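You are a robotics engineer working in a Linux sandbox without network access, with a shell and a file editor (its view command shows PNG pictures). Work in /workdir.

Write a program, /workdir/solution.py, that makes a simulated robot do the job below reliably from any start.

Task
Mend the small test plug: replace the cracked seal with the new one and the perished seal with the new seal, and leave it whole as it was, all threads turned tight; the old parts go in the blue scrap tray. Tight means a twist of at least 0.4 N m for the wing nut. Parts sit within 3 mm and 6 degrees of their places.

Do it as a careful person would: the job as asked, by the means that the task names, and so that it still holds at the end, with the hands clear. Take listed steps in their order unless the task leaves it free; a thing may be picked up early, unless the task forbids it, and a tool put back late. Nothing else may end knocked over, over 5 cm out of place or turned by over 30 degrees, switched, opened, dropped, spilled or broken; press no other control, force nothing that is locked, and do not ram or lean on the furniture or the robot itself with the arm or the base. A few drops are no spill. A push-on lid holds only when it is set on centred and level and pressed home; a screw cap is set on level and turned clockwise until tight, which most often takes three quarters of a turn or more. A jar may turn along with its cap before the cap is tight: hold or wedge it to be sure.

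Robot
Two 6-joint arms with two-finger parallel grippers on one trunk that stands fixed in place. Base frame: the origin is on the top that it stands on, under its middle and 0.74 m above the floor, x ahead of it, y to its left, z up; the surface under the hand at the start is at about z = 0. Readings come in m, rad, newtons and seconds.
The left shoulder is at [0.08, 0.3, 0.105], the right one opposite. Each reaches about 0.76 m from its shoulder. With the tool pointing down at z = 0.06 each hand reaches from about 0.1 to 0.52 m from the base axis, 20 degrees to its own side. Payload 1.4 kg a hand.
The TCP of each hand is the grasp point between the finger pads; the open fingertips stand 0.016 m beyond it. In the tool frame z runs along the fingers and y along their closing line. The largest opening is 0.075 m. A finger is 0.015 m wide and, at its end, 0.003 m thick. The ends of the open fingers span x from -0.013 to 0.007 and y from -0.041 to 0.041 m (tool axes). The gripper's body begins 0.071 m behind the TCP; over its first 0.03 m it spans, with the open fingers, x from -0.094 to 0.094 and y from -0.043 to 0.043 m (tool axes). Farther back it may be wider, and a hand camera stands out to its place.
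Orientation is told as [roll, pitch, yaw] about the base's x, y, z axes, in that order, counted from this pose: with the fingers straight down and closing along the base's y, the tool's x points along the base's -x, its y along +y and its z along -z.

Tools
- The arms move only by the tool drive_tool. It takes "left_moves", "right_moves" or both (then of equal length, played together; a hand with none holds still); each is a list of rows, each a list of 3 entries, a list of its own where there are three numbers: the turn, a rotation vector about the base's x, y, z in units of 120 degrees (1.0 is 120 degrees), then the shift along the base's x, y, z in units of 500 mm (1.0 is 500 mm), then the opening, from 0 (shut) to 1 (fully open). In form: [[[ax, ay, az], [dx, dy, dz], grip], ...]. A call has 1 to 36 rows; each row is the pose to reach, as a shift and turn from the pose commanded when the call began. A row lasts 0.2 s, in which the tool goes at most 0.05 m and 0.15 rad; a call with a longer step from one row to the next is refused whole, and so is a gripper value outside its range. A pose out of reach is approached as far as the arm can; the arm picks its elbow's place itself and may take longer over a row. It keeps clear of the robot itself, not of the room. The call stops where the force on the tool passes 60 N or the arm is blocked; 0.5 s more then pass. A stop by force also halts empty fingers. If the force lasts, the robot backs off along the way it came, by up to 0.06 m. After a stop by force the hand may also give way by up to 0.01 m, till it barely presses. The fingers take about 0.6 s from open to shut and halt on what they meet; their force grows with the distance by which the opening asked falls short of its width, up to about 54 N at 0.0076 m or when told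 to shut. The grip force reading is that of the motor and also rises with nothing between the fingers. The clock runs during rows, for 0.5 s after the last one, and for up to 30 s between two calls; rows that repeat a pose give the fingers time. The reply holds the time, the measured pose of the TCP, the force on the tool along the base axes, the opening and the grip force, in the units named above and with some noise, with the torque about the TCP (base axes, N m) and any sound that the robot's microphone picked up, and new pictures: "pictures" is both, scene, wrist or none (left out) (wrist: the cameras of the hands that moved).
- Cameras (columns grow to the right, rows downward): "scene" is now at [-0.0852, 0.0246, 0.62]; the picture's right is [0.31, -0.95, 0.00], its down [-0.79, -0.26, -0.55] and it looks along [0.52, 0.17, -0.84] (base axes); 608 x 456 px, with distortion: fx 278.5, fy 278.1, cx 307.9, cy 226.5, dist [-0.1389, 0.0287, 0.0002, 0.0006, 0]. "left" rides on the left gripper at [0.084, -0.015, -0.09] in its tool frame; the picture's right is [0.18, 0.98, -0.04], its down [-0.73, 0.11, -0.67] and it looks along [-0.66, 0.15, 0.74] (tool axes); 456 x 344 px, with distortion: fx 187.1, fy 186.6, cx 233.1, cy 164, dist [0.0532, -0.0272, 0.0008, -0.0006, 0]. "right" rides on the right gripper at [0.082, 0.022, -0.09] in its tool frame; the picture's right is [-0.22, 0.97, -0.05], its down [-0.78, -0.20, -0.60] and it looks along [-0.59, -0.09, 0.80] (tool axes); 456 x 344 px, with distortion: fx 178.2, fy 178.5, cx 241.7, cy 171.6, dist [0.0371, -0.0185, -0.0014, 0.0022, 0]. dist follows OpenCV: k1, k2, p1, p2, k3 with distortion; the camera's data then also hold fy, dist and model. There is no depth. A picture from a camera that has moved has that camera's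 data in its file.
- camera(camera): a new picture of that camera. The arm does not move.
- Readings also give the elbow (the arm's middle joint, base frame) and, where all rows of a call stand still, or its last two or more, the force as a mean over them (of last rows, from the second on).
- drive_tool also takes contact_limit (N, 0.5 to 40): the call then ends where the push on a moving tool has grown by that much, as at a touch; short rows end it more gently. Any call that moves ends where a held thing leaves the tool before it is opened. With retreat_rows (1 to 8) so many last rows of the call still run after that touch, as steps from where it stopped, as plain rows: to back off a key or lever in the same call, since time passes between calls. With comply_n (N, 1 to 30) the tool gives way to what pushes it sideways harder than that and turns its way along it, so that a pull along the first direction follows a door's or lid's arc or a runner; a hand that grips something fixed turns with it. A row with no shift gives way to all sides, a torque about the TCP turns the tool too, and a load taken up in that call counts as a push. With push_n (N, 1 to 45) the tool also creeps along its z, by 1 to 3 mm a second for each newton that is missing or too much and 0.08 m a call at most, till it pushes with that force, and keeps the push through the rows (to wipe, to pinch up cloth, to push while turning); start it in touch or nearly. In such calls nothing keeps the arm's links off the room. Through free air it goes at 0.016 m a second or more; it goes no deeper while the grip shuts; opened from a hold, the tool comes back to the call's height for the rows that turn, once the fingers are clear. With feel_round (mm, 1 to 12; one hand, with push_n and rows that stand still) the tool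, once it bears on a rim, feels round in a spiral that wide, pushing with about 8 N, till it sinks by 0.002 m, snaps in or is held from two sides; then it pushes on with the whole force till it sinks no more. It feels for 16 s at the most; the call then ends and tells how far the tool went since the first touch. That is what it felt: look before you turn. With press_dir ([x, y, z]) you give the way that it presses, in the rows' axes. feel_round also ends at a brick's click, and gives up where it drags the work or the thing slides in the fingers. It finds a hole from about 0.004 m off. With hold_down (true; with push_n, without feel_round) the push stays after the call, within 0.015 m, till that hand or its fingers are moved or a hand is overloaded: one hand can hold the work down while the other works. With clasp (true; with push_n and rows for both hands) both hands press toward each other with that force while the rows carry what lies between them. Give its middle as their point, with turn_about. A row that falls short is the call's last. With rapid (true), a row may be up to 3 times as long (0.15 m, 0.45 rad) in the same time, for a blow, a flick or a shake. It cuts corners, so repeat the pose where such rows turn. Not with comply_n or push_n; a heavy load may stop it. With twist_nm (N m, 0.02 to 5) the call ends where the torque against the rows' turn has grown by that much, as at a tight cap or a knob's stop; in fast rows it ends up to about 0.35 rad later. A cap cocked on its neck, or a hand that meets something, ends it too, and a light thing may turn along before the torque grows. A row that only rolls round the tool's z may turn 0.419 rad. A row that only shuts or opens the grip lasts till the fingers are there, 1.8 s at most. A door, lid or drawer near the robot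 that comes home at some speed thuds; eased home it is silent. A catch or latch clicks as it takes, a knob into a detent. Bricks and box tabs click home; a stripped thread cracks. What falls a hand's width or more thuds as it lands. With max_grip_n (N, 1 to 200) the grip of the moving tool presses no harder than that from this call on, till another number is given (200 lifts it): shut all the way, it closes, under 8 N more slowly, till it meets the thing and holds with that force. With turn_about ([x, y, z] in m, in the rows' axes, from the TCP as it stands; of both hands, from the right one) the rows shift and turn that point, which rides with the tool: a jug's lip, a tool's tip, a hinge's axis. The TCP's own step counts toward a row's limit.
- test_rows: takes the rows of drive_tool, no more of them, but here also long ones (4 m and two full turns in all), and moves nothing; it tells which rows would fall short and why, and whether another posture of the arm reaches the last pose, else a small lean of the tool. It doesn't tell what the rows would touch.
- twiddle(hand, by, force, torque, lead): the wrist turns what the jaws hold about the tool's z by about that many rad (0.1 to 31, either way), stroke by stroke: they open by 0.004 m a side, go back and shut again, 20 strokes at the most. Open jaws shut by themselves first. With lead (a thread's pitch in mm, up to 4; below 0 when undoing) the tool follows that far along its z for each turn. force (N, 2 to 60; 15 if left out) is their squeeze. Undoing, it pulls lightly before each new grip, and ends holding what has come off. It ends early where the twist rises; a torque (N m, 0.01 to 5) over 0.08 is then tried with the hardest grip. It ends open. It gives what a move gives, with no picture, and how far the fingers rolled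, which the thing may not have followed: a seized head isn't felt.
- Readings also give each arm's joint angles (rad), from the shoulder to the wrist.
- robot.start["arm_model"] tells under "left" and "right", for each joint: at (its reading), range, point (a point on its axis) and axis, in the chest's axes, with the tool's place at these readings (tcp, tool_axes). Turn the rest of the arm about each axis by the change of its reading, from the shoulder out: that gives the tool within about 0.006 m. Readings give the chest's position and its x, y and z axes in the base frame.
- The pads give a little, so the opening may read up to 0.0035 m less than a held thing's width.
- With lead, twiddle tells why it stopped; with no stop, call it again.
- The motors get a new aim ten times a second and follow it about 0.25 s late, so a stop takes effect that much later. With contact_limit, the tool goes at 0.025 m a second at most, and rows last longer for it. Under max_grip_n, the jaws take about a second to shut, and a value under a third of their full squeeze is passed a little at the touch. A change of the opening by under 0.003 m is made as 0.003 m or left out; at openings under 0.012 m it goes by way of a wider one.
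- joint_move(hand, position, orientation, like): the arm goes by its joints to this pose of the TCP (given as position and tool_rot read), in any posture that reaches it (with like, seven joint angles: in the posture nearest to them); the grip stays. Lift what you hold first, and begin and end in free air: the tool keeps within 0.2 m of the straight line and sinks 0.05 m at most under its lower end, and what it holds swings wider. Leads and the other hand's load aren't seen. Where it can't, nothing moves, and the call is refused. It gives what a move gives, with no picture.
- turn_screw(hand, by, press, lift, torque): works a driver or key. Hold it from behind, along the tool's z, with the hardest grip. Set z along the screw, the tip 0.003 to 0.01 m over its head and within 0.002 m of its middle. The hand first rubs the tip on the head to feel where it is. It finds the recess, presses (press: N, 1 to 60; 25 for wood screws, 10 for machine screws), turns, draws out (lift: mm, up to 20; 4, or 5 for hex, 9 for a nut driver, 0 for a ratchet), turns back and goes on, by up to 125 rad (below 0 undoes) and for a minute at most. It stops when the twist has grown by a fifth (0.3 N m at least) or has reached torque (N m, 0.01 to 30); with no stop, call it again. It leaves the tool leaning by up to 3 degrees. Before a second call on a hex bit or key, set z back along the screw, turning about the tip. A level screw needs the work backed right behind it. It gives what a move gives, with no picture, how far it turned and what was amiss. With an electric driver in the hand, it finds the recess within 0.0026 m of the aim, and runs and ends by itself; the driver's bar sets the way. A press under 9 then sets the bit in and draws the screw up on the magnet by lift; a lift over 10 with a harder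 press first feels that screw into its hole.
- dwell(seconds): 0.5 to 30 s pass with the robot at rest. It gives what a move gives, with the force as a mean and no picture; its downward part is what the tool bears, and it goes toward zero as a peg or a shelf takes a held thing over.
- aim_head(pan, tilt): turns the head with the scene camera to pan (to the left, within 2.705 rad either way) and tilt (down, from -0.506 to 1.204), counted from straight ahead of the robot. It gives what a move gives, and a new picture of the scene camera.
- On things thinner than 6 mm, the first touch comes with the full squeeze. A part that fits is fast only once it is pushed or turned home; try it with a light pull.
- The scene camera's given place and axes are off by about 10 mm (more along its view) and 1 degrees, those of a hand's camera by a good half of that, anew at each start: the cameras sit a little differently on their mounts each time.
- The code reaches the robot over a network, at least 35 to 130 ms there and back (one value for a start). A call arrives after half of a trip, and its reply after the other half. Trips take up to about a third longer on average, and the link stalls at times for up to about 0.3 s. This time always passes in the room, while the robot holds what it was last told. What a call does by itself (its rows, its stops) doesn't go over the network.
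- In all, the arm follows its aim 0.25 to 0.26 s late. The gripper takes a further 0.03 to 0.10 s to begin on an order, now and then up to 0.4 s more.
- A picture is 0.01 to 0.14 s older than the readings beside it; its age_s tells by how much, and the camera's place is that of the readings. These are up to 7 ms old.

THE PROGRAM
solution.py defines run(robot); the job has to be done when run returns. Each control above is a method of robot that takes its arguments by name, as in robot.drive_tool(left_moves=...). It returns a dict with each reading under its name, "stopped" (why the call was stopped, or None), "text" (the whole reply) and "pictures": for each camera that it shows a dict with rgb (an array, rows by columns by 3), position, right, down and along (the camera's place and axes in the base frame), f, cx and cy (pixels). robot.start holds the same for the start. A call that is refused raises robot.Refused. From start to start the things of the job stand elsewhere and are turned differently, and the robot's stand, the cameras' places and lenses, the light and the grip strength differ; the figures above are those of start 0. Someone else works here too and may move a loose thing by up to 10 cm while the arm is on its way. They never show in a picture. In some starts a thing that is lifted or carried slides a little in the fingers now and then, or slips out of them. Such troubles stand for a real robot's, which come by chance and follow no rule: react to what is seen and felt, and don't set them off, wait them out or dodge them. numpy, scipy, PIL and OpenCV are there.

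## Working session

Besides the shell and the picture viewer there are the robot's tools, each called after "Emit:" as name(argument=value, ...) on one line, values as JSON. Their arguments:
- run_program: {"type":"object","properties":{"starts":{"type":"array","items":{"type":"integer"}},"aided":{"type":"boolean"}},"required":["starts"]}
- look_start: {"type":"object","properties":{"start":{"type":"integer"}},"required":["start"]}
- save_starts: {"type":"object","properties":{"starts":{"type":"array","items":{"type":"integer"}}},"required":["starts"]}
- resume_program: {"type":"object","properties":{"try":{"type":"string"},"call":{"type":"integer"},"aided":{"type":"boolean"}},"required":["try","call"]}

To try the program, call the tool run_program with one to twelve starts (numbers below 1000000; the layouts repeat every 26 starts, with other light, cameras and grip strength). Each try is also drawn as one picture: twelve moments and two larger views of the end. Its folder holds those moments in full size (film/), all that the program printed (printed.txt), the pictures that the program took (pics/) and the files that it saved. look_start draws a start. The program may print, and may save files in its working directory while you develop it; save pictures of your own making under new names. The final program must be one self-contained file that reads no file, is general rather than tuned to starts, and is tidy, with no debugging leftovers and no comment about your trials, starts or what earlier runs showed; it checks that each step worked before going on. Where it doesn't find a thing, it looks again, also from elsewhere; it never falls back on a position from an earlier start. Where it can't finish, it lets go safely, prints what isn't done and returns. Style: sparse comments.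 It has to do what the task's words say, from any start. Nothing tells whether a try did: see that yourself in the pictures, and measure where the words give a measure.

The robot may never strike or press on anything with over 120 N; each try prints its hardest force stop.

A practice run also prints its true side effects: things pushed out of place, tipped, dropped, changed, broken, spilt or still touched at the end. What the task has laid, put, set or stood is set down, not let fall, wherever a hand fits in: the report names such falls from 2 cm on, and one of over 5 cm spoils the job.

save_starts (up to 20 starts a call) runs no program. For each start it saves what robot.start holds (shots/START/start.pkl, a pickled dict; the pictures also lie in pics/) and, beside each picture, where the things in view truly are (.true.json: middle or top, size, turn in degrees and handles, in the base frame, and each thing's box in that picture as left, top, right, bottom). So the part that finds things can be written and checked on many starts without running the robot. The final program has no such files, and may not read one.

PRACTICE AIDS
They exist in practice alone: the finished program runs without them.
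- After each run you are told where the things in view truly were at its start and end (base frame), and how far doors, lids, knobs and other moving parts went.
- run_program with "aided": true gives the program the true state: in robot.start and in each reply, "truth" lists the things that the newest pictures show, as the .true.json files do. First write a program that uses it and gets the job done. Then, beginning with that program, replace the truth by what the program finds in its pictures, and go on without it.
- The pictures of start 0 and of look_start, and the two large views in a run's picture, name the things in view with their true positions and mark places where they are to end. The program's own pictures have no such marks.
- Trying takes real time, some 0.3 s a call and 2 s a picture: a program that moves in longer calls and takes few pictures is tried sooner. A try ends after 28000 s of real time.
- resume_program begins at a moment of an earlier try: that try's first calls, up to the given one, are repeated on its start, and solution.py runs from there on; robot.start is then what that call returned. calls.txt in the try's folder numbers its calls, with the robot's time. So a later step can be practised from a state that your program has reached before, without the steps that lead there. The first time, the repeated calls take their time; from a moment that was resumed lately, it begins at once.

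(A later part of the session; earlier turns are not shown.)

```bash
cd /workdir && cat src/hands.py
```

```text
from scene import *
from arm import *


ANY_SLIDE = np.array([0.0015, 0.0005, 0.0015, 0.0, 0.04, 0.04])     # steps in which a held part is sought


class Part:
    """A part of the plug; its seat is the height of its foot on the plug."""

    SIZES = {"nut": (0.015, 0.032), "plate": (0.0248, 0.01), "spacer": (0.0238, 0.01),
             "old seal": (0.025, 0.01245), "new seal": (0.025, 0.01245)}

    def __init__(self, name, kind, seat, scale, fitted=True):
        self.name, self.kind, self.seat, self.fitted = name, kind, seat * scale, fitted
        self.radius, self.height = np.array(self.SIZES[kind]) * scale
        self.soft, self.hole = kind.endswith("seal"), 0.0097 * scale
        self.chamfer = (0.002 if self.soft else 0.0005) * scale
        self.grip = 2 * self.radius - (0.005 if self.soft else 0.0095)      # never so narrow as to seize the stem
        self.pose = None        # where it was last seen lying loose
        self.laid, self.blocked = True, []

    @property
    def toppled(self):
        return self.pose.R[2, 2] < 0.5

    @property
    def opening(self):
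        return SPAN if self.toppled else 2 * self.radius + 0.018


class Hands:
    """Finds, picks up, carries and sets down the loose parts."""

    TILTS = (0.0, 0.15, 0.3, 0.45, 0.57, -0.2, -0.4, -0.57)
    # Balls (x, y, z, radius) that cover the hand behind its fingertips.
    BODY = np.array([[-0.05, 0, -0.105, 0.043], [-0.01, 0, -0.105, 0.043], [0.085, 0, -0.1, 0.03], [0, 0, -0.19, 0.05]]
                    + [[x, y, -0.087, 0.021] for x in (-0.078, 0.078) for y in (-0.027, 0.027)]
                    + [[x, side * y, z, r] for side in (-1, 1)
                       for x, y, z, r in ((-0.005, 0.042, -0.018, 0.01), (-0.015, 0.048, -0.045, 0.017),
                                          (-0.04, 0.04, -0.08, 0.025))])

    def __init__(self, robot):
        self.rig = Rig(robot)
        self.arms = [Arm(self.rig, name) for name in ("left", "right")]
        self.homes = {arm: arm.azimuth(arm.pose.p) for arm in self.arms}
        self.bench, self.parts, self.empty_places = Bench(), [], []
        self.scale, self.plug_top, self.scene_shift = 1.0, 0.155, np.zeros(3)
        self.arm = self.held = self.in_hand = self.looked_in_hand = None

    # Moving about

    def clearance(self, poses, gap, ignore=None, arm=None):
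        """Distance of the hand from known things, and from places that are only better avoided."""
        tips = [[0.0, side * (gap / 2 + 0.002), 0.011, 0.005] for side in (-1, 1)]
        load = [[*p, 0.012] for p in self.in_hand(circle(0.017, 0.01, 6))] if self.held else []
        balls = np.vstack([tips + load, self.BODY])
        points, r = np.array([pose(balls[:, :3]) for pose in poses]), balls[:, 3]
        z, bench = points[..., 2], self.bench

        def outside(distance, top):
            return np.where((distance > 0) & (z > top), np.hypot(distance, z - top), np.maximum(distance, z - top)) - r

        def column(centre, radius, top):
            return outside(np.linalg.norm(points[..., :2] - centre[:2], axis=2) - radius, top)

        hard = [column(bench.plug, 0.03, self.plug_top), outside(np.abs(bench.from_tray(points)), 0.032),
                np.where(r > 0.02, 5 * (z - r), 1.0)]
        hard += [column(part.pose.p, 0.028, part.pose.p[2] + part.height) for part in self.parts
                 if part.pose and not part.fitted and part not in (ignore, self.held)]
        hard += [np.linalg.norm(points - other.pose(-0.1 * UP), axis=2) - r - 0.1
                 for other in self.arms if other not in (self.arm, arm)]
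        tall = bench.at(bench.from_tall, points) - r + 0.3 * z - 0.005
        soft = [column(bench.plug, 0.07, 0.008), np.maximum(tall, 0.15 * tall - 0.01)]
        return np.min(hard, (0, 2)), np.min(soft, (0, 2))

    def travel(self, goal):
        """Swings the hand to a pose by the lowest way that keeps clear of things."""
        arm = self.arm
        start, goal = arm.pose, arm.leaned(goal)
        if goal is None:
            raise Slipped("a place is out of reach")
        ways = [[goal]]
        low = max(start.p[2], goal.p[2])
        for z in [low] + [z for z in (0.11, 0.17, 0.205) if z > low + 0.005]:
            ways.append([arm.leaned(raised(pose, z - pose.p[2])) for pose in (start, goal)] + [goal])
        middle = (arm.azimuth(start.p) + arm.azimuth(goal.p)) / 2
        ways += [[ways[1][0], arm.leaned(grasp(arm.polar(0.22, middle, low), middle, 0.0)), ways[1][1], goal]]
        options = []
        for way in ways:
            if None in way:
                continue
            corners = [arm.q] + [arm.solve(pose) for pose in way]
            angles = np.vstack([np.linspace(a, b, int(np.abs((b - a) / [0.08, 0.1, 0.1, 0.12, 0.12, 0.12]).max()) + 2)[1:]
                                for a, b in zip(corners, corners[1:])])
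            hard, soft = self.clearance([arm.survey.tool(q) for q in angles], arm.gap)
            cost = len(angles) + (np.maximum(0.025 - hard, 0) ** 2 / 3e-5 + np.maximum(0.02 - soft, 0) ** 2 / 1e-4).sum()
            options.append((cost + 1000 * (hard < 0.002).sum(), angles))
        options.sort(key=lambda option: option[0])
        allowed = (angles for cost, angles in options if cost < options[0][0] + 300 and not arm.objection(angles))
        arm.swing(next(allowed, options[0][1]))

    def home(self, arm):
        return arm.leaned(grasp(arm.polar(0.19, self.homes[arm], 0.18), self.homes[arm], 0.0))

    def rest(self):
        if self.arm:
            self.travel(self.home(self.arm))

    def use(self, arm):
        if arm is not self.arm:
            self.rest()
            self.arm = arm
        if not arm.survey.settled:
            self.survey()

    def look(self):
        """A view past whatever the hand holds."""
        load = self.in_hand(np.vstack([circle(0.031, z) for z in (-0.002, self.held.height + 0.002)])) if self.held else None
        return self.arm.look(load=load)

    def look_from(self, point, roll=0.0, tilt=0.0):
        self.travel(grasp(point, self.arm.azimuth(point) + roll, tilt))
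        return self.look()

    def scene(self, pan=0.1):
        view = View(self.rig.call("aim_head", pan=pan, tilt=1.0)["pictures"]["scene"])
        view.hidden = robot_mask(view, [arm.links() for arm in self.arms])
        view.pose.p += self.scene_shift
        return view

    def survey(self, target=None):
        """Calibrates the arm from views of bare wood, then from views round a target, which it returns."""
        arm, bench = self.arm, self.bench
        bare = cv2.blur(bench.wood.astype(np.float32), (41, 41)) + np.minimum(bench.from_tall - 0.1, 0) * 5
        bare -= 3 * np.abs(arm.radius(bench.GRID) - 0.27) + 0.5 * np.abs(bench.GRID[..., 1] - 0.7 * arm.chain.foot[1])
        bare[bench.near(bench.plug, 0.18) | (bench.GRID[..., 0] < 0.15) | (arm.radius(bench.GRID) < 0.23)] = -9
        spot = bench.GRID.reshape(-1, 3)[bare.argmax()]
        for z in (0.18, 0.125, 0.065):
            self.look_from(spot + UP * z)
        centre, z = (spot, 0.15) if target is None else (target, 0.18)
        radius, azimuth = arm.radius(centre), arm.azimuth(centre)
        views = [self.look_from(arm.polar(max(radius - back, 0.19), azimuth, z), roll)
                 for back, roll in ((0.06, 0.0), (0.02, 0.8), (0.01, 1.5), (0.01, 0.0), (0.02, -0.8), (0.01, -1.5))]
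        arm.survey.settle()
        for other in self.arms:
            if other is not arm and other.survey.settled:
                arm.survey.align_to(other.survey)
        dbg("survey", arm.name, spot, arm.survey.x * np.r_[[1e3] * 3, [57.3] * 9, 1e3, 57.3, 57.3], [v.agreed for v in arm.survey.views], len(arm.survey.tips))
        return views

    # Finding

    def sight(self, view, part, half):
        """The likeliest pose of a loose part in a view, and the doubt about it."""
        near = self.bench.floor(part.pose.p if part.pose else np.array([0.3, 0.0]))
        if part.kind == "nut":
            places = [p for p in red_things(view, 0.015) if norm(p - near) < 1.4 * half]
            found = [(*fit_loose_nut(view, self.bench.floor(p), self.scale), "nut")
                     for p in sorted(places, key=lambda p: norm(p - near))[:4]]
        else:
            rings = Rings(view)
            found = [(pose, score, rings.kind(pose, part))
                     for pose, score in rings.search(near, half, part, 8 if half < 0.2 else 20)]
        on_plug = view.outline(self.bench.plug * [1, 1, 0] + np.vstack([circle(0.02, 0.02), circle(0.02, 0.105 * self.scale)]))
        best = None, np.inf
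        for pose, score, kind in found:
            taken = any(o is not part and o.pose and not o.fitted and norm((o.pose.p - pose.p)[:2]) < 0.035
                        for o in self.parts)
            if min(arm.radius(pose.p) for arm in self.arms) > 0.7:
                continue
            if score < 0.42 or taken or sample(on_plug, view.pixels(pose.p[None] + UP * 0.01))[0] > 0.5:
                continue
            wood = sample(wood_mask(view) | view.hidden, view.pixels(pose(circle(0.045)))).mean()
            doubt = 1.5 * max(0.6 - score, 0) + 0.3 * max(0.5 - wood, 0) + 0.13 * (kind != part.kind)
            doubt += 0.3 * (self.bench.at(self.bench.from_tall, pose.p) < -0.03)
            doubt += 0.2 * (abs(self.bench.from_tray(pose.p)) < 0.015 and score < 0.62)
            doubt += 0.15 * sum(norm(pose.p - place) < 0.025 for place in self.empty_places)
            if part.pose:
                moved = norm((pose.p - near)[:2])
                doubt += moved - 0.25 * (moved < 0.006)
            dbg("   sight", part.name, pose.p * 1e3, score, kind, float(wood), float(doubt))
            if doubt < best[1]:
                best = pose, doubt
        return best

    def outlooks(self, near=None):
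        """Views from more and more places."""
        if near is not None and self.arm.radius(near) < 0.5:
            for roll in (0.0, 1.2, -1.2):
                radius = np.clip(self.arm.radius(near), 0.22, 0.42)
                yield self.look_from(self.arm.polar(radius, self.arm.azimuth(near), 0.175), roll)
        self.rest()
        yield self.scene()
        for arm in sorted(self.arms, key=lambda arm: arm is not self.arm)[:1 if self.held else 2]:
            for radius, turn in ((0.24, 0.0), (0.24, 0.9), (0.38, 0.9), (0.4, 0.45), (0.4, 0.0), (0.35, -0.45)):
                point = arm.polar(radius, -turn * np.sign(arm.chain.foot[1]), 0.175)
                if self.bench.at(self.bench.from_tall, point) > 0.04:
                    self.use(arm)
                    yield self.look_from(point)
        self.rest()
        yield self.scene(0.6)
        yield self.scene(-0.5)

    def search(self, part):
        best = None, 0.5
        for view in self.outlooks(part.pose.p if part.pose else None):
            best = min(best, self.sight(view, part, 0.5), key=lambda sighting: sighting[1])
            if best[1] < 0.24:
                break
        if best[0] is None:
            raise Trouble(f"the {part.name} can't be found")
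        part.pose = best[0]

    # Gripping

    def plan_grip(self, arm, part, tilts):
        """The best way for an arm to grip a loose part: its cost, the tool's pose and its tilt."""
        foot, azimuth, R = part.pose.p, arm.azimuth(part.pose.p), part.pose.R
        ways = [(tilt, roll) for tilt in tilts for roll in np.arange(-2.0, 2.01, 0.4)]
        if part.toppled:
            foot, roll = self.bench.floor(part.pose(UP * 0.023)), np.arctan2(R[1, 2], R[0, 2]) - azimuth
            ways = [way for tilt in (0.55, 0.3, 0.0, -0.2) for way in ((-tilt, wrap(roll)), (tilt, wrap(roll + np.pi)))]
        elif part.kind == "nut":
            roll = wrap(np.arctan2(R[1, 0], R[0, 0]) - azimuth, np.pi)
            ways = [(tilt, roll - turn) for tilt in tilts for turn in (0.0, np.pi * np.sign(roll))]
        options = []
        for tilt, roll in ways:
            pose = grasp(foot + UP * (0.0015 + tip_depth(tilt)), azimuth + roll, tilt)
            hard, soft = np.min(self.clearance([pose, raised(pose, 0.04)], part.opening, part, arm), 1)
            askew = np.arccos(min(-pose.R[:, 2] @ R[:, 2], 1.0))
            cost = 0.15 * abs(roll) + 0.5 * askew + 40 * max(0.02 - hard, 0) + 20 * max(0.02 - soft, 0)
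            cost += 3 * sum(norm(pose.minus(other) * [20, 20, 20, 1, 1, 1]) < 0.25 for other in part.blocked)
            options.append((cost + 2 * (hard < 0.003), pose, tilt))
        for cost, pose, tilt in sorted(options, key=lambda option: option[0]) if arm.radius(foot) < 0.66 else []:
            if arm.beyond(raised(pose, 0.025)) <= 0 and arm.admits(pose, arm is not self.arm):
                return cost + 3 * max(arm.radius(foot) - 0.45, 0), pose, tilt
        return np.inf, None, None

    def close_on(self, part, pose):
        """Grips the part that lies at a pose between the fingers."""
        arm = self.arm
        arm.grip(part.grip, 20.0 if part.soft else 30.0)
        view = arm.look(free=False)
        in_hand = view.tool.inv() @ pose
        if part.kind != "nut":
            in_hand = view.tool.inv() @ Pose(rz(heading(view.tool)), pose.p)
        elif in_hand.R[1, 1] < 0:
            in_hand = in_hand @ Pose(rz(np.pi))
        in_hand.p[1] = 0.0
        self.held, self.in_hand, part.laid, part.blocked = part, in_hand, False, []
        self.looked_in_hand = self.see_held(view, in_hand, ANY_SLIDE)[0]
        dbg("   closed", part.name, arm.gap * 1e3, arm.read("finger_force"), in_hand.p * 1e3, self.looked_in_hand.p * 1e3)
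        self.check_held(view)

    def see_held(self, view, guess, steps, sinks=(0,)):
        """The pose of the held part in the tool's frame, and its fit."""
        part = self.held
        starts = [view.tool @ guess @ Pose(p=-UP * z) for z in np.unique(np.array(sinks) * steps[2])]
        if part.kind == "nut":
            fits = [fit_nut([view], view.tool @ guess, self.scale, steps)]
        else:
            rings, squash = Rings(view), max(2 * part.radius - view.gap, 0.0) * part.soft
            fits = [rings.fit(start, part, np.r_[steps[:5], 0], squash) for start in starts]
        pose, score = max(fits, key=lambda fit: fit[1])
        return view.tool.inv() @ pose, score

    def check_held(self, view=None):
        """Follows any slide of the held part, by the simplest account that fits, and returns it."""
        part, view = self.held, view or self.arm.look()
        fits = [self.see_held(view, self.looked_in_hand, ANY_SLIDE * free, (-2, 0, 2, 4))
                for free in (0, np.r_[UP, 0, 0, 0], 1)]
        seen, score = fits[int(np.argmax(np.array([fit[1] for fit in fits]) - [0.0, 0.05, 0.105]))]
        dbg("   held", part.name, np.array([fit[1] for fit in fits]), seen.minus(self.looked_in_hand) * np.repeat([1e3, 57.3], 3), view.gap * 1e3, self.arm.read("finger_force"))
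        felt = self.arm.read("finger_force") > 1.0 and (part.soft or abs(view.gap - 2 * part.radius) < 0.005)
        if not felt and (score < 0.42 or not part.soft):
            self.held, part.pose = None, Pose(p=view.tool(HOLD) * [1, 1, 0])
            raise Slipped(f"the {part.name} isn't in the hand")
        slide = seen @ self.looked_in_hand.inv() if score > 0.36 else Pose()
        self.in_hand, self.looked_in_hand = slide @ self.in_hand, slide @ self.looked_in_hand
        if norm(slide(HOLD) - HOLD) > 1e-6: dbg("   SLID", part.name, (slide(HOLD) - HOLD) * 1e3, logr(slide.R) * 57.3)  # dbg
        return slide

    def holding_at(self, foot, roll=0.0):
        """The tool's pose that holds the part level, with its foot at a point."""
        return Pose(rz(self.arm.azimuth(foot) + roll), foot) @ self.in_hand.inv()

    def laying_at(self, foot, roll):
        """The same for a place where the hand may have to lean; None if it is out of reach."""
        level = self.holding_at(foot, roll)
        pose = self.arm.leaned(level, 0.45)
        if pose is None:
            return None
        return self.arm.leaned(raised(pose, self.held.radius * norm(pose.minus(level)[3:])))

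    def rise(self, height):
        self.arm.move(self.arm.leaned(raised(self.arm.pose, height)) or self.arm.pose, 0.01)

    def open_from(self, part):
        for beyond in (-0.0018, 0.0014) if part.soft else ():       # rubber is eased, lest it jump
            self.arm.grip(2 * part.radius + beyond, 20.0)
        self.arm.grip(2 * part.radius + 0.01)

    def let_go(self, pose):
        part = self.held
        self.open_from(part)
        self.held, part.pose, part.laid = None, pose, True

    def choose_grip(self, part, arm, tilts, plans):
        """The arm, pose and tilt for a grip; a waiting arm is judged by its last plan, so that arms don't take turns."""
        options = []
        for holder, leans, extra in [(arm, tuple(tilts), 0.0)] + [(other, self.TILTS, 0.3) for other in self.arms]:
            if holder is self.arm or (holder, leans) not in plans:
                plans[holder, leans] = self.plan_grip(holder, part, leans)
            cost, pose, tilt = plans[holder, leans]
            options.append((cost + extra, holder, pose, tilt))
            if options[0][0] <= 1.2:
                break
        cost, *choice = min(options, key=lambda option: option[0])
        if cost == np.inf:
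            raise Trouble(f"the {part.name} is out of reach")
        dbg("pick", part.name, choice[0].name, part.pose.p * 1e3, cost, choice[2], wrap(heading(choice[1]) - choice[0].azimuth(choice[1].p)))
        return choice

    def pick_up(self, part, arm, tilts):
        """Lifts a loose part, with this arm and one of these tilts if it can; tells whether it could."""
        if part.pose is None:
            self.search(part)
        plans = {}
        for _ in range(12):
            holder, pose, tilt = self.choose_grip(part, arm, tilts, plans)
            if holder is not self.arm:
                self.use(holder)
                continue
            holder.grip(part.opening)
            self.travel(raised(pose, 0.045))
            seen, doubt = self.sight(holder.look(), part, 0.14)
            if doubt > 0.24:
                self.empty_places.append(part.pose.p)
                self.search(part)
                plans.clear()
                continue
            shift, part.pose, before = seen.p - part.pose.p, seen, part.pose
            turn = wrap(logr(seen.R @ before.R.T)[2], np.pi) * (part.kind == "nut")
            pose = grasp(pose(HOLD) + shift, heading(pose) + turn, tilt)
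            if norm(shift) > 0.012 or abs(turn) > 0.12 or (norm(shift) > 0.002 and not holder.admits(pose)):
                continue
            holder.move(raised(pose, 0.022))
            if holder.move(pose, 0.008, within=0.001)[2] < -0.005:
                self.rise(0.045)
                break
            seen, doubt = self.sight(holder.look(free=False), part, 0.02)
            if not seen or norm(seen.p - part.pose.p) > 0.005 + 0.005 * part.toppled:
                self.rise(0.045)
            elif part.toppled:
                self.stand_up(part, tilt)
                plans.clear()
            else:
                self.close_on(part, seen)
                self.rise(0.04)
                self.check_held()
                on_wood = min(norm((seen.p - self.bench.plug)[:2]) - 0.08, self.bench.from_tray(seen.p)) > 0
                return holder is arm and tilt in tilts and on_wood
        part.blocked.append(pose)
        raise Slipped(f"the {part.name} can't be gripped")

    def stand_up(self, nut, tilt):
        """Takes a toppled nut by its wing tips and tips it onto its foot, or lays it where that can be done."""
        arm = self.arm
        in_hand = arm.pose.inv() @ nut.pose
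        side, corners = np.sign(in_hand.R[0, 2]), in_hand(np.vstack(NUT) * self.scale)
        stands = np.arccos(nut.pose.R[2, 2]) - side * tilt - 0.85 < 0.76

        def landing(spot, roll, lean):
            pose = grasp(spot, arm.azimuth(spot) + roll, lean)
            pose = raised(pose, 0.001 - pose(corners)[:, 2].min())
            hard, soft = self.clearance([pose], SPAN, nut)
            return pose if hard[0] > 0.015 and soft[0] > 0 and arm.admits(pose) else None

        for spot in self.free_spots(arm):
            for roll in (0.0, 1.5, -1.5, 0.8, -0.8, 1.9, -1.9):
                pose = landing(spot, roll, -0.85 * side if stands else tilt)
                if pose and (stands or landing(spot, roll, 0.6 * side)):
                    arm.grip(0.045 * self.scale, 20.0)
                    self.rise(0.05)
                    nut.pose = Pose(p=spot) if stands else pose @ in_hand
                    self.travel(raised(pose, 0.045))
                    arm.move(pose, 0.006, within=0.0015)
                    arm.grip(SPAN)
                    self.rise(0.04)
                    return
        raise Trouble("there is no room to stand the wing nut up")

    def free_spots(self, taker):
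        """Bare places where the working arm can leave a part for the taker, the best first."""
        bench = self.bench
        grid, cost = bench.GRID, 60 * np.maximum(0.055 - bench.room, 0) + 15 * np.maximum(0.1 - bench.from_tall, 0)
        away = np.linalg.norm(grid[..., :2] - bench.plug[:2], axis=2)
        cost += 2 * away + 60 * np.maximum(0.135 - away, 0) + 60 * np.maximum(0.075 - bench.from_tray(grid), 0)
        cost += 30 * np.maximum(0.14 - grid[..., 0], 0)
        for arm in {self.arm, taker}:
            cost += 30 * np.maximum(0.215 - arm.radius(grid), 0) + 15 * np.maximum(arm.radius(grid) - 0.38, 0)
        for part in self.parts:
            if part.pose and not part.fitted and part is not self.held:
                cost += 80 * np.maximum(0.09 - np.linalg.norm(grid[..., :2] - part.pose.p[:2], axis=2), 0)
        for _ in range(12):
            spot = grid.reshape(-1, 3)[cost.argmin()]
            dbg("   spot", spot * 1e3, float(cost.min()))
            cost[bench.near(spot, 0.025)] = np.inf
            yield spot

    def lower(self, foot, roll):
        """Lowers the held part onto a level place under it and lets go, unless something is in the way."""
        self.check_held()
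        pose = self.laying_at(foot, roll)
        if pose is None or self.arm.move(pose, 0.006, within=0.0012)[2] < -0.006:
            self.rise(0.03)
            return False
        self.let_go(Pose(rz(self.arm.azimuth(foot) + roll), foot))
        self.rise(0.045)
        return True

    def set_down(self, taker):
        arm, part = self.arm, self.held
        for spot in self.free_spots(taker):
            for roll in (0.0, 0.8, -0.8):
                pose = self.holding_at(spot, roll)
                if arm.admits(pose):
                    self.travel(raised(pose, 0.035))
                    if not self.lower(spot, roll):
                        break
                    seen, doubt = self.sight(arm.look(), part, 0.05)
                    if doubt > 0.24:
                        raise Slipped(f"the {part.name} isn't where it was set down")
                    part.pose = seen
                    return
        raise Trouble(f"there is no room for the {part.name}")
```

```bash
cd /workdir && sed -n 1,290p src/job.py
```

```text
from hands import *


PITCH = 0.002
LOOSE = 0.1125          # a nut whose foot is higher than this may be off its thread
TIGHT = 0.7             # N m
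PRESS = 0.006           # aiming this much too low keeps a loose nut down on the stem


class Repair(Hands):
    def __init__(self, robot):
        super().__init__(robot)
        self.main = self.nut = self.tilt = self.rolls = self.thread_end = None

    def on_axis(self, z):
        return np.r_[self.bench.plug[:2], z]

    @property
    def azimuth(self):
        return self.main.azimuth(self.bench.plug)

    @property
    def roll(self):
        return wrap(heading(self.main.pose) - self.azimuth)

    # Taking stock

    def find_plug(self):
        for arm in self.arms:
            if norm(arm.pose.p - self.home(arm).p) > 0.07:
                above = arm.polar(max(arm.radius(arm.pose.p) - 0.04, 0.2), self.homes[arm], 0.18)
                arm.move(arm.leaned(grasp(above, self.homes[arm], 0.0)), 0.03)
                arm.move(self.home(arm), 0.03)
        for pan in (0.1, 0.5, -0.3, 0.9, -0.7):
            view = self.scene(pan)
            self.bench.plug = spot_plug(view)
            if self.bench.plug is not None:
                self.bench.note_tray(view)
                self.bench.note_wood(view)
                self.bench.note_tall(view)
                return view
        raise Trouble("the test plug can't be found")

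    def measure_stem(self, views):
        rough = self.bench.plug
        places = [min(found, key=lambda p: norm(p - rough)) for found in (red_things(v, STEM) for v in views) if found]
        if len(places) < 3:
            return None
        guess = Pose(p=np.r_[np.median(places, 0)[:2], 0.105])
        nut, fit = fit_nut(views, guess, 1.0, [0.008, 0.008, 0.005, 0, 0, 0.1], HALF_TURN)
        best = None, 3.0
        for z in np.arange(0.9, 1.11, 0.04) * STEM:
            bores = [find_bore(view, np.r_[nut.p[:2], z], 0.005)[0] for view in views]
            top, misses = meet([(view.pose.p, bore - view.pose.p) for view, bore in zip(views, bores)])
            agreement = (1 / (1 + (misses / 0.0007) ** 2)).sum() * (norm((top - nut.p)[:2]) < 0.004)
            if fit > 0.1 and agreement > best[1]:
                best = top, agreement
        dbg("stem", best, nut.p * 1e3, fit)
        return best[0]

    def take_stock(self):
        overview, bench = self.find_plug(), self.bench
        self.arm = self.main = min(self.arms, key=lambda arm: arm.radius(bench.plug))
        top = self.measure_stem(self.survey(bench.plug))
        if top is None:
            top = self.measure_stem(self.survey(bench.plug))
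        if top is None:
            raise Trouble("the plug's stem can't be made out")
        self.scene_shift = top - overview.on_level(overview.pixels(bench.plug), top[2])
        overview.pose.p += self.scene_shift
        self.bench = bench = Bench()
        bench.plug, self.scale = top, top[2] / STEM
        bench.note_tray(*self.main.survey.views[::-1], overview)
        for view in self.main.survey.views:
            bench.note_wood(view)
        bench.note_tall(overview)

        stack = (("cracked seal", "old seal", 0.06), ("yellow spacer", "spacer", 0.0724),
                 ("perished seal", "old seal", 0.0824), ("pressure plate", "plate", 0.0949), ("wing nut", "nut", 0.1049))
        self.parts = [Part(*row, self.scale) for row in stack]
        self.nut = self.parts[-1]
        for name, seat in (("lower new seal", 0.06), ("upper new seal", 0.0824)):
            part = Part(name, "new seal", seat, self.scale, fitted=False)
            for view in [overview] + self.main.survey.views[-6:]:
                pose, doubt = self.sight(view, part, 0.5)
                if doubt < 0.12:
                    part.pose = pose
                    break
            else:
                self.search(part)
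            self.parts.append(part)
        if bench.tray is None:
            self.find_tray()

        self.use(self.main)
        above = self.on_axis(top[2] + 0.019)
        self.tilt = next((t for t in np.arange(0, 0.6, 0.04) if self.main.beyond(grasp(above, self.azimuth, t)) <= 0), None)
        if self.tilt is None:
            raise Trouble("the plug is out of reach")
        self.rolls = [next(roll for roll in side * np.arange(2.1, -1, -0.05) if self.can_roll(roll + side * 0.04))
                      for side in (-1, 1)]
        dbg("stock", self.main.name, self.scale, self.tilt, self.rolls, bench.tray.p * 1e3)

    def can_roll(self, roll):
        return all(self.main.leaned(grasp(self.on_axis(z), self.azimuth + roll, tilt), most)
                   for z in (self.nut.seat, self.bench.plug[2]) for tilt, most in ((0.0, 0.4), (self.tilt, 0.85)))

    def find_tray(self):
        if not any(self.bench.note_tray(view) for view in self.outlooks(self.bench.tray and self.bench.tray.p)):
            raise Trouble("the scrap tray can't be found")

    def follow_stem(self, view):
        """The plug has play in its socket, so its stem is sighted afresh."""
        top, contrast = find_bore(view, self.bench.plug, 0.004)
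        dbg("   bore", (top - self.bench.plug) * 1e3, contrast)
        if contrast > 0.2 and norm(top - self.bench.plug) < 0.0035:
            self.bench.plug = self.bench.plug + 0.6 * (top - self.bench.plug)
        return contrast > 0.12

    def ring_on_stem(self, part):
        """Looks for a ring on top of the stack, at its seat or above; its pose, or None."""
        self.use(self.main)
        top = self.bench.plug[2]
        self.main.grip(SPAN)
        view = self.look_from(self.on_axis(top + 0.018), 0.0, self.tilt)
        sighted = self.follow_stem(view)
        shaft = np.vstack([circle(0.0085 * self.scale, z) for z in (part.seat + part.height + 0.004, top)])
        rings = Rings(view, view.outline(self.on_axis(0.0) + shaft))
        fits = [rings.fit(Pose(p=self.on_axis(z)), part, [0.0006, 0.0006, 0, 0, 0, 0])
                for z in np.r_[part.seat, part.seat - 0.0112 * self.scale, np.arange(part.seat + 0.005, top, 0.004)]]
        scores = [score - 30 * max(norm((pose.p - self.bench.plug)[:2]) - 0.002, 0) for pose, score in fits]
        scores[0] += 0.02
        best = int(np.argmax(scores))
        dbg("   on stem", part.name, np.array(scores[:4]), best, rings.kind(fits[best][0], part), (fits[best][0].p - self.bench.plug)[:2] * 1e3)
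        if scores[best] < 0.35 and not sighted:
            raise Trouble("the plug no longer stands in its socket")
        return fits[best][0] if best != 1 and scores[best] > 0.4 else None

    # The nut

    def nut_grip(self, z, roll):
        pose = self.main.leaned(grasp(self.on_axis(z + 0.0035 + tip_depth(self.tilt)), self.azimuth + roll, self.tilt))
        if pose is None:
            raise Slipped("the nut is out of reach")
        return pose

    def see_nut(self, z):
        """Corrects the reckoned height of the nut; also gives the roll of the hand that matches its wings."""
        view = self.main.look()
        pose, fit = fit_nut([view], Pose(p=self.on_axis(z)), self.scale, [0, 0, 0.003, 0, 0, 0.1], HALF_TURN)
        pose, fit = fit_nut([view], pose, self.scale, [0.0005, 0.0005, 0, 0, 0, 0.03])
        dbg("   nut", (pose.p - self.on_axis(self.nut.seat)) * 1e3, wrap(logr(pose.R)[2] - self.azimuth, np.pi) * 57.3, fit, truth("wing nut"))
        if fit < 0.1:
            raise Slipped("the wing nut isn't on the stem")
        z = np.clip(z, pose.p[2], pose.p[2] + 0.003)
        return np.clip(z, self.nut.seat, self.bench.plug[2] - 0.002), wrap(logr(pose.R)[2] - self.azimuth, np.pi)

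    def reach_round_nut(self):
        """Brings the open fingers down beside the nut, where they can pass round its wings."""
        self.use(self.main)
        self.main.grip(SPAN)
        self.plug_top = self.bench.plug[2] + self.nut.height - 0.004
        self.travel(grasp(self.on_axis(self.plug_top + 0.012), self.azimuth, self.tilt))
        self.main.move(self.nut_grip(self.plug_top - 0.003, 0.0), within=0.0015)
        z, _ = self.see_nut(self.nut.seat)
        self.main.move(self.nut_grip(z, 0.0), 0.008, within=0.001)
        return self.see_nut(z)

    def nut_on_stem(self):
        try:
            self.reach_round_nut()
            self.nut.fitted = True
        except Slipped:
            self.nut.fitted = False
        self.leave_plug()
        return self.nut.fitted

    def sweep(self, z, roll, lead=0.0, step=0.13, **options):
        """Rolls the hand round the stem."""
        start = self.roll
        turns = np.linspace(0, roll - start, int(abs(roll - start) / step) + 2)[1:]
        poses = [self.nut_grip(z + lead * turn / (2 * np.pi), start + turn) for turn in turns]
        return self.main.follow(poses, **options)

    def take_hub(self, z, wings, way, force):
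        """Grips the nut's hub with as much of the wrist's travel left as can be, for a turn that way."""
        low, high = self.rolls
        roll = low - 0.2 + (wings - low + 0.2) % np.pi if way > 0 else high + 0.2 - (high + 0.2 - wings) % np.pi
        roll = np.clip(roll, low, high)
        if self.sweep(z, roll):
            raise Slipped("the hand can't pass round the nut")
        self.main.move(self.nut_grip(z, roll), within=0.001)
        self.main.grip(self.nut.grip, force)
        if abs(self.main.gap - 2 * self.nut.radius) > 0.004:
            raise Slipped("the fingers missed the nut's hub")
        return roll

    def release_nut(self, z):
        self.main.grip(SPAN)
        self.main.move(self.nut_grip(z, self.roll), within=0.0015)
        return self.see_nut(z)

    def press(self, z):
        return PRESS if z > (LOOSE - 0.001) * self.scale else 0.001

    def on_thread(self, z):
        """Pulls lightly at the gripped nut, and lowers it again if it stays down or the plug comes along."""
        arm = self.main
        before = arm.look(free=False)
        lift = 0.015 - arm.move(arm.leaned(raised(arm.pose, 0.015)), 0.004)[2]
        dbg("   lifted", z * 1e3, lift * 1e3, truth("wing nut"), truth("test plug body"))
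        stack = self.on_axis(0.0) + np.vstack([circle(0.027, 0.065), circle(0.027, 0.105)]) * self.scale
        if lift > 0.005 and left_behind(before, arm.look(free=False), stack):
            return False
        arm.move(self.nut_grip(z - PRESS, self.roll), 0.004)
        return True

    def unscrew(self):
        """Runs the nut off its thread and keeps hold of it."""
        arm, lead, top = self.main, PITCH * self.scale, self.bench.plug[2]
        z, wings = self.reach_round_nut()
        reckoned, stiff = z, True
        for _ in range(30):
            start = self.take_hub(z, wings, 1, 200.0 if stiff or z < self.nut.seat + 0.001 else 22.0)
            stiff = self.sweep(z - self.press(z), np.pi / 2, lead)
            rise = lead * (self.roll - start) / (2 * np.pi)
            z, reckoned = min(z + rise, top - 0.002), reckoned + rise
            dbg("   run", z * 1e3, reckoned * 1e3, truth("wing nut"))
            in_hand = arm.pose.inv() @ Pose(rz(heading(arm.pose) + wings - start), self.on_axis(z))
            if not stiff and max(z, reckoned) > LOOSE * self.scale and not self.on_thread(z):
                self.thread_end = z
                self.close_on(self.nut, arm.pose @ in_hand)
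                return
            z, wings = self.release_nut(z)
        raise Trouble("the wing nut doesn't come off")

    def screw_down(self):
        """Runs the nut down until it bears, then twists it tight; tells whether it is."""
        arm, lead = self.main, PITCH * self.scale
        z, wings = self.reach_round_nut()
        bears, heights = False, []
        for _ in range(30):
            start = self.take_hub(z, wings, -1, 200.0 if bears else 22.0)
            if bears:
                tight = self.sweep(z - 0.001, max(start - 0.85, self.rolls[0]), step=0.025, twist_nm=TIGHT)
                dbg("   tighten", start, wrap(heading(arm.pose) - self.azimuth), tight, arm.read("torque"))
                before, (z, wings) = wings, self.release_nut(z)
                if tight and "torque" in tight and abs(wrap(wings - before, np.pi)) < 0.06:
                    return True
                bears = bool(tight)
                continue
            stop = self.sweep(z - self.press(z), -np.pi / 2, lead, twist_nm=0.25)
            dbg("   run", start, wrap(heading(arm.pose) - self.azimuth), stop, arm.read("torque"))
            z, wings = self.release_nut(max(z - 0.5 * lead, self.nut.seat))
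            bears = bool(stop) and z < self.nut.seat + 0.003
            heights.append(z)
            if len(heights) > 5 and z > max(heights[-6] - 0.002, self.nut.seat + 0.003):
                break
        return False

    # Taking apart and putting together

    def lift_off(self, part, tilt=0.0):
        """Draws the topmost part off the stem."""
        arm, top = self.main, self.bench.plug[2]
        if part is self.nut:
            self.unscrew()
        else:
            self.loosen_ring(part, max(tilt, self.tilt))
        roll = heading(arm.pose @ self.in_hand) - self.azimuth
        arm.move(arm.leaned(self.holding_at(self.on_axis(top + 0.009), roll)), 0.006, within=0.0015)
        self.check_held()
        part.fitted, self.plug_top = False, top

    def loosen_ring(self, part, tilt):
        """Grips a ring and makes sure that the plug stays in its socket as the ring rises."""
        arm = self.main
        pose = self.ring_on_stem(part) or Pose(p=self.on_axis(part.seat))
        grip = grasp(pose.p + UP * (0.0018 + tip_depth(tilt)), self.azimuth, tilt)
        if tilt > self.tilt:
            arm.move(raised(grip, 0.03))
        arm.move(grip, within=0.0008)
        self.close_on(part, pose)
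        lift = 0.011 - arm.move(raised(grip, 0.011), 0.003)[2]
        view = arm.look(free=False)
        stayed, risen = (find_bore(view, self.bench.plug + UP * rise, 0.002)[1] for rise in (0.0, lift))
        dbg("   follows", part.name, lift * 1e3, stayed, risen)
        if lift < 0.003 or risen > stayed + 0.08:
            arm.move(raised(grip, -PRESS), 0.003)
            self.let_go(None)
```

```bash
cd /workdir && sed -n 290,560p src/job.py
```

```text
            self.let_go(None)
            raise Slipped(f"the {part.name} sticks to the plug")

    def lay_aside(self, part):
        if part.fitted:
            self.lift_off(part)
            self.set_down(self.main)
        return True

    def scrap(self, part):
        bench = self.bench
        arm = min(self.arms, key=lambda arm: max(arm.radius(bench.tray.p), 0.4) - 0.03 * (arm is self.main))
        tilt = float(np.clip(3 * (arm.radius(bench.tray.p) - 0.45), 0, 0.42))
        if part in self.scrapped() and (part.laid or part.blocked or self.plan_grip(arm, part, self.TILTS)[0] > 2):
            return True
        if part.fitted:
            self.lift_off(part, tilt * (arm is self.main))
        else:
            self.pick_up(part, arm, [tilt])
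        if self.arm is not arm:
            self.set_down(arm)
            return False
        for _ in range(4):
            self.look_into_tray()
            place = self.place_in_tray()
            if place is None:
                continue
            self.travel(raised(self.laying_at(*place), 0.045))
            view = self.look()
            if sample(wood_mask(view), view.pixels(place[0] + circle(0.036, 0.02))).mean() < 0.15 and self.lower(*place):
                if part not in self.look_into_tray():
                    raise Slipped(f"the {part.name} isn't seen in the tray")
                return True
        self.set_down(self.main)
        return False

    def scrapped(self):
        return [part for part in self.parts if part.kind == "old seal" and not part.fitted
                and part is not self.held and self.bench.from_tray(part.pose.p) < 0]

    def look_into_tray(self):
        """Sights the tray afresh; returns the old seals that are seen in it."""
        arm, bench = self.arm, self.bench
        scrapped = self.scrapped()
        for _ in range(3):
            before = bench.tray.p
            view = self.look_from(arm.polar(np.clip(arm.radius(before) - 0.04, 0.2, 0.5), arm.azimuth(before), 0.15))
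            if not bench.note_tray(view):
                self.find_tray()
                self.use(arm)
            if norm(bench.tray.p - before) < 0.03:
                break
            for part in scrapped:
                part.pose = Pose(p=part.pose.p + bench.tray.p - before)
        rings = seals_in_tray(view, bench.tray, bench.tray_size, self.parts[0])
        dbg("   in tray", bench.tray.p * 1e3, bench.tray_size * 1e3, [p.p * 1e3 for p in rings], truth("blue scrap tray"))
        if rings and len(scrapped) == 2 and norm((scrapped[0].pose.p - scrapped[1].pose.p)[:2]) < 0.01:
            return scrapped     # the upper one of a pile hides the other
        seen = []
        while rings and len(seen) < len(scrapped):
            part, pose = min(((part, pose) for part in scrapped if part not in seen for pose in rings),
                             key=lambda pair: norm(pair[0].pose.p - pair[1].p))
            part.pose = pose
            rings.remove(pose)
            seen.append(part)
        return seen

    def place_in_tray(self):
        """A free place in the tray and a roll of the hand that keeps the fingers off its walls."""
        arm, bench = self.arm, self.bench
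        spots = bench.tray(box(np.linspace(-0.044, 0.044, 9), np.linspace(-0.02, 0.02, 5), (TRAY_FLOOR + 0.0015,)))
        piles = [part.pose.p + UP * (part.height + 0.002) for part in self.scrapped()]
        options = []
        for foot in list(spots) + piles:
            for roll in (0.0, 0.7, -0.7, 1.4, -1.4):
                pose = self.laying_at(foot, roll)
                if pose is None:
                    continue
                under = next((part for part in self.scrapped() if foot[2] > part.height), None)
                hard = self.clearance([pose, raised(pose, 0.02)], 2 * self.held.radius + 0.01, under)[0].min()
                lean = np.arccos(min((pose @ self.in_hand).R[2, 2], 1.0))
                cost = 0.1 * abs(roll) + 100 * max(0.012 - hard, 0) + 3 * (hard < -0.002) + 2 * lean + 150 * foot[2]
                cost += 10 * max(0.2 - arm.radius(foot), 0) + 30 * max(0.032 - abs(bench.tray.inv()(foot)[0]), 0)
                options.append((cost, foot, roll, pose))
        for cost, foot, roll, pose in sorted(options, key=lambda option: option[0])[:60]:
            if arm.admits(pose):
                dbg("   tray", bench.tray.inv()(foot) * 1e3, roll, cost, np.arccos(min((pose @ self.in_hand).R[2, 2], 1.0)))
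                return foot, roll
        return None

    def hold_on_axis(self, z, offset, pace, within=None):
        pose = self.main.leaned(self.holding_at(self.on_axis(z) + offset), 0.15)
        if pose is None:
            raise Slipped(f"the {self.held.name} hangs askew")
        return self.main.move(pose, pace, within)

    def slip_over_stem(self, z):
        """Lowers the held part over the stem's end, feeling for it; returns the hand's offset from the axis."""
        arm, top = self.main, self.bench.plug[2]
        self.travel(self.holding_at(self.on_axis(top + 0.012)))
        view = arm.look()
        self.check_held(view)
        sighted = arm.pose.p - view.tool.p
        for aside in ((0, 0, 0), (0, 1, 0), (0, -1, 0), (1, 0, 0), (-1, 0, 0)):
            offset = sighted + 0.0015 * rz(self.azimuth) @ aside
            self.hold_on_axis(top + 0.003, offset, 0.004, within=0.0006)
            left = self.hold_on_axis(z, offset, 0.003)
            slide = self.check_held()
            dbg("   entered", left * 1e3, slide.p * 1e3, truth(self.held.name), truth("test plug body"))
            if (slide(HOLD) - HOLD)[2] < -0.004 or norm(logr(slide.R)) > 0.2:
                break
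            if left[2] > -0.0065:
                return offset
        raise Slipped(f"the {self.held.name} caught on the stem")

    def put_on(self, part):
        if part.fitted:
            return True
        if not self.held and not self.pick_up(part, self.main, [self.tilt]):
            self.set_down(self.main)
            return False
        top = self.bench.plug[2]
        offset = self.slip_over_stem(max(self.thread_end, top - 0.008) if part is self.nut else top - 0.012)
        if part is not self.nut:
            # A rigid ring stops just short of its seat, where it would drag the seal along.
            self.hold_on_axis(part.seat + (0.0 if part.soft else 0.003), offset, 0.008, within=0.0015)
        elif not self.start_thread():
            self.leave_plug()
            return False
        self.let_go(Pose(p=self.on_axis(0.0)))
        part.fitted = True
        self.leave_plug()
        if part is not self.nut and not self.seat(part):
            raise Slipped(f"the {part.name} isn't on its seat")
        return True

    def centre(self, seal):
        """Lines both seals up with the plug's flange by closing the fingers on them from two sides."""
        arm, level = self.main, self.on_axis(self.parts[0].seat - 0.006 + tip_depth(0.0))
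        poses = [arm.leaned(grasp(level, self.azimuth + roll, 0.0)) for roll in np.linspace(0.0, 1.5, 12)]
        if not self.put_on(seal) or None in poses:
            return seal.fitted
        for way in (poses[:1], poses[1:]):
            arm.grip(SPAN)
            arm.follow(way, pace=0.015)
            arm.move(way[-1], within=0.0008)
            arm.grip(seal.grip, 12.0)
            dbg("   centre", arm.gap * 1e3, arm.read("finger_force"), (arm.pose.p - way[-1].p) * 1e3, truth("new"), truth("test plug body"))
            self.open_from(seal)
            dbg("   centred", (arm.pose.p - way[-1].p) * 1e3, truth("new"), truth("test plug body"))
        self.leave_plug()
        return self.seat(seal)

    def start_thread(self):
        """Presses the held nut on the stem and turns it; tells whether the thread has taken it."""
        z = self.thread_end - PRESS
        self.main.move(self.nut_grip(z, self.roll), 0.004)
        self.sweep(z, max(self.rolls[0], -2.0), twist_nm=0.3)
        if self.on_thread(self.thread_end):
            return True
        self.thread_end -= 0.002
        return False

    def seat(self, part):
        """Tells whether a ring lies on its seat, after pushing down whatever may hang on the stem."""
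        arm = self.main
        for push in (True, True, False):
            pose = self.ring_on_stem(part)
            if pose and pose.p[2] < part.seat + 0.003:
                return True
            if push:
                arm.grip(0.03 * self.scale)
                arm.move(grasp(self.bench.plug + UP * 0.018, self.azimuth, self.tilt), within=0.001)
                level = part.seat + part.height + tip_depth(self.tilt) - 0.004
                arm.follow([grasp(self.on_axis(level), self.azimuth, self.tilt)], pace=0.005, contact_limit=20.0)
                self.leave_plug()
        return False

    def tighten(self, nut):
        if not nut.fitted and not self.put_on(nut):
            return False
        tight = self.screw_down()
        self.leave_plug()
        if not tight:
            self.lay_aside(nut)
        return tight

    def leave_plug(self):
        """Draws the hand straight up if it is round the plug."""
        hold = self.arm.pose(HOLD)
        if norm((hold - self.bench.plug)[:2]) < 0.03:
            if not self.held:
                self.arm.grip(SPAN)
            nut_on = self.nut.fitted and not self.held
            self.plug_top = self.bench.plug[2] + (self.nut.height - 0.004) * nut_on
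            self.rise(max(self.plug_top + 0.018 - hold[2], 0.0))

    def recover(self, part):
        """After a failed step: frees the hand and finds out where the part now is."""
        self.leave_plug()
        if self.held:
            self.check_held()
            part.fitted = False
            self.set_down(self.arm)
            return
        self.rise(max(0.06 - self.arm.pose.p[2], 0.0))
        if part.fitted or not part.laid:
            part.fitted = self.nut_on_stem() if part is self.nut else self.seat(part)
        if not part.fitted:
            self.search(part)

    def insist(self, step, part):
        failure = None
        for _ in range(10):
            try:
                if failure:
                    self.recover(part)
                    failure = None
                if step(part):
                    return
            except Slipped as error:
                dbg("SLIPPED", error, truth(part.name))
                failure = error
        raise Trouble(str(failure or f"the {part.name} won't go where it belongs"))

    def steps(self):
        cracked, spacer, perished, plate, nut, lower, upper = self.parts
        return [(self.lay_aside, nut), (self.lay_aside, plate), (self.scrap, perished), (self.lay_aside, spacer),
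                (self.scrap, cracked), (self.put_on, lower), (self.put_on, spacer), (self.put_on, upper),
                (self.centre, upper), (self.put_on, plate), (self.put_on, nut), (self.tighten, nut)]

    def stand_clear(self):
        if self.arm is None:
            return
        try:
            if self.nut:
                self.leave_plug()
            if self.held:
                self.set_down(self.arm)
            self.rest()
        except Trouble as error:
            print(f"The hand could not be drawn back: {error}.")


def run(robot):
    robot = Rec(robot)  # dbg
    repair, left = Repair(robot), None
    robot.job = repair  # dbg
    try:
        repair.take_stock()
        left = repair.steps()
        for step, part in list(left):
            dbg("STEP", step.__name__, part.name)
            try:
                repair.insist(step, part)
                left.remove((step, part))
            except Trouble as error:
                if step != repair.scrap or part.fitted or repair.held:
                    raise
                print(f"Going on, though {error}.")
    except (Trouble, robot.Refused) as error:
        print(f"Stopped: {error}.")
    repair.stand_clear()
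    if left == []:
        print("The plug is mended and tight, and the old seals are in the scrap tray.")
    else:
        undone = [f"{step.__name__.replace('_', ' ')} the {part.name}" for step, part in left or []]
        print(f"Not done: {', '.join(undone) or 'the whole repair'}.")
```

```bash
cd /workdir && cat tools/t3.py tools/t5.py tools/ed.py tools/tr.sh; ls runs | tail -15
```

```text
import sys,glob,re; sys.path.insert(0,'/workdir/tools')
from rp2 import *
builtins.dbg=lambda *a: None
for r in sys.argv[1:]:
    tr=open(f'/workdir/runs/{r}/trace.txt').read().split('\n')
    todo=[]
    for i,l in enumerate(tr):
        m=re.match(r'(\d+)\s+follows (yellow spacer|pressure plate)',l)
        if m:
            nxt=[x for x in tr[i+1:i+4] if ' held ' in x]
            cl=[x for x in tr[i-4:i] if ' closed ' in x][-1]
            v=[[float(t) for t in g.split()] for g in re.findall(r'\[(.*?)\]',cl)]
            if nxt: todo.append((int(nxt[0].split()[0]),int(cl.split()[0]),m.group(2),v))
    L,S,V=views(r,max(t[0] for t in todo),[t[k] for t in todo for k in (0,1)])
    st=[l for l in tr if ' stock ' in l][0].split(); scale=float(st[3])
    out=[]
    for n,n0,name,v in todo:
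        view,before=V[n],V[n0]
        part=Part(name,'spacer' if 'spacer' in name else 'plate',0.0724 if 'spacer' in name else 0.0949,scale)
        held=Pose(p=before.tool(np.array(v[1])/1e3))
        cover=before.outline(held(np.vstack([circle(part.radius+0.001,z) for z in (-0.002,part.height)])))
        band=before.outline(held(np.vstack([circle(part.radius,z) for z in (-0.011,0)])))&~cover&~before.hidden
        a,b=[np.log(blur(x.rgb.astype(np.float32),0.8)+20)[band] for x in (before,view)]
        d=a-b
        out.append(f"{name[-6:]} n {band.sum()} corr {np.corrcoef((a-a.mean(0)).ravel(),(b-b.mean(0)).ravel())[0,1]:.2f} std {np.std(d-d.mean()):.3f} mean {d.mean():.2f}")
    print(r,' | '.join(out),flush=True)
import sys,glob,re,pickle; sys.path.insert(0,'/workdir/tools')
from rp2 import *
from scipy.spatial import cKDTree
builtins.dbg=lambda *a: None
H=pickle.load(open('/tmp/heads.pkl','rb'))
ims=[];B={}
for lay,(r,L) in H.items():
    state={}
    for n,(name,kw,o,_) in enumerate(L):
        state.update(o)
        if name=='aim_head': break
    v=View(o['pictures']['scene'])
    links=[]
    for h in('left','right'):
        c=Chain(state['arm_model'][h],np.array(state['chest position'])*UP)
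        links.append(np.vstack([np.r_[c.foot,0],c.joints(np.array(state[h+'_joint angles'])[c.use]),state[h+'_position']]))
    v.hidden=robot_mask(v,links)
    b=Bench();b.plug=np.r_[thing(L[0][2],'wing nut')[0]['centre'][:2],STEM];b.note_tray(v);b.note_wood(v);b.note_tall(v)
    t=[t for n in range(12) for t in L[n][2].get('truth',[]) if t['name']=='leaflet'][0]
    w,d,hh=t['size'];T=Pose(rz(np.radians(t['yaw'])),[*t['centre'][:2],0])
    u,s=np.meshgrid(np.linspace(-.5,.5,60),np.linspace(0,1,40))
    board=T(np.c_[u.ravel()*w,-d/2+0.42*hh*s.ravel(),hh*s.ravel()])
    B[lay]=(b,v,board,state,T,t)
    tree=cKDTree(board)
    res=[]
    for z in(0.05,0.15,0.24):
        P=b.GRID[::2,::2].reshape(-1,3)+UP*z
        true=tree.query(P)[0]
        old=b.at(b.from_tall,P)+0.3*z
        e=P[:,:2]-v.pose.p[:2];e/=np.linalg.norm(e,axis=1,keepdims=True)
        new=b.at(b.from_tall,P-np.c_[0.45*z*e,0*e[:,0]])-0.15*z
        m=true<0.01
        far=(true>0.08)&(T.inv()(P)[:,1]<-d/2)&(P[:,0]>0.12)&(P[:,0]<.6)&(abs(P[:,1])<.4)
        res.append(f"z{z}: old {old[m].max()*1e3:4.0f} new {new[m].max()*1e3:4.0f} false {np.mean(new[far]<0):.2f}")
    print(lay,*res)
    if lay in(24,0,8,14,15,19,23,20):
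        im=np.dstack([b.wood*120,(b.from_tall<0)*160,(b.from_tall<0)*160]).astype(np.uint8)
        c=np.round((board-b.GRID[0,0])/b.CELL).astype(int)
        ok=(c[:,0]<im.shape[1])&(c[:,1]<im.shape[0])&(c[:,1]>=0)
        im[c[ok,1],c[ok,0]]=255
        ims.append(label(np.ascontiguousarray(im.transpose(1,0,2)[::-1,::-1]),lay))
pickle.dump(B,open('/tmp/benches.pkl','wb'))
mosaic(ims,4,'/workdir/view/a.png',1.2)
def sub(path,*pairs):
    path='/workdir/src/'+path+'.py';s=open(path).read()
    for a,b in pairs:
        assert s.count(a)==1,(path,a,s.count(a))
        s=s.replace(a,b)
    open(path,'w').write(s)
def between(path,start,end,new):
    path='/workdir/src/'+path+'.py';s=open(path).read()
    assert s.count(start)==1,(path,start,s.count(start))
    i=s.index(start);j=s.index(end,i+1) if end else len(s)
    open(path,'w').write(s[:i]+new+s[j:])
#!/bin/bash
# usage: tr.sh run [from] [to] [exclude-regex]
awk -v a=${2:-0} -v b=${3:-99999} '$1>=a && $1<=b' /workdir/runs/$1/trace.txt | grep -v -E "${4:-   sight|   nut|   held|   bore|   run|   closed|   over|   down}" | sed 's/; the commanded pose is now the measured one//; s/  */ /g' | cut -c1-${W:-170} | awk '{k=$2 $3 $4; if(k==l){n++; if(n<2)print} else {if(n>=2)print "   (+" n-1 ")"; n=0; print}; l=k}'
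025_start69
025_start70
025_start71
025_start72
025_start82
026_start69
026_start74
026_start75
026_start76
026_start77
026_start79
026_start80
026_start81
026_start82
026_start83
```

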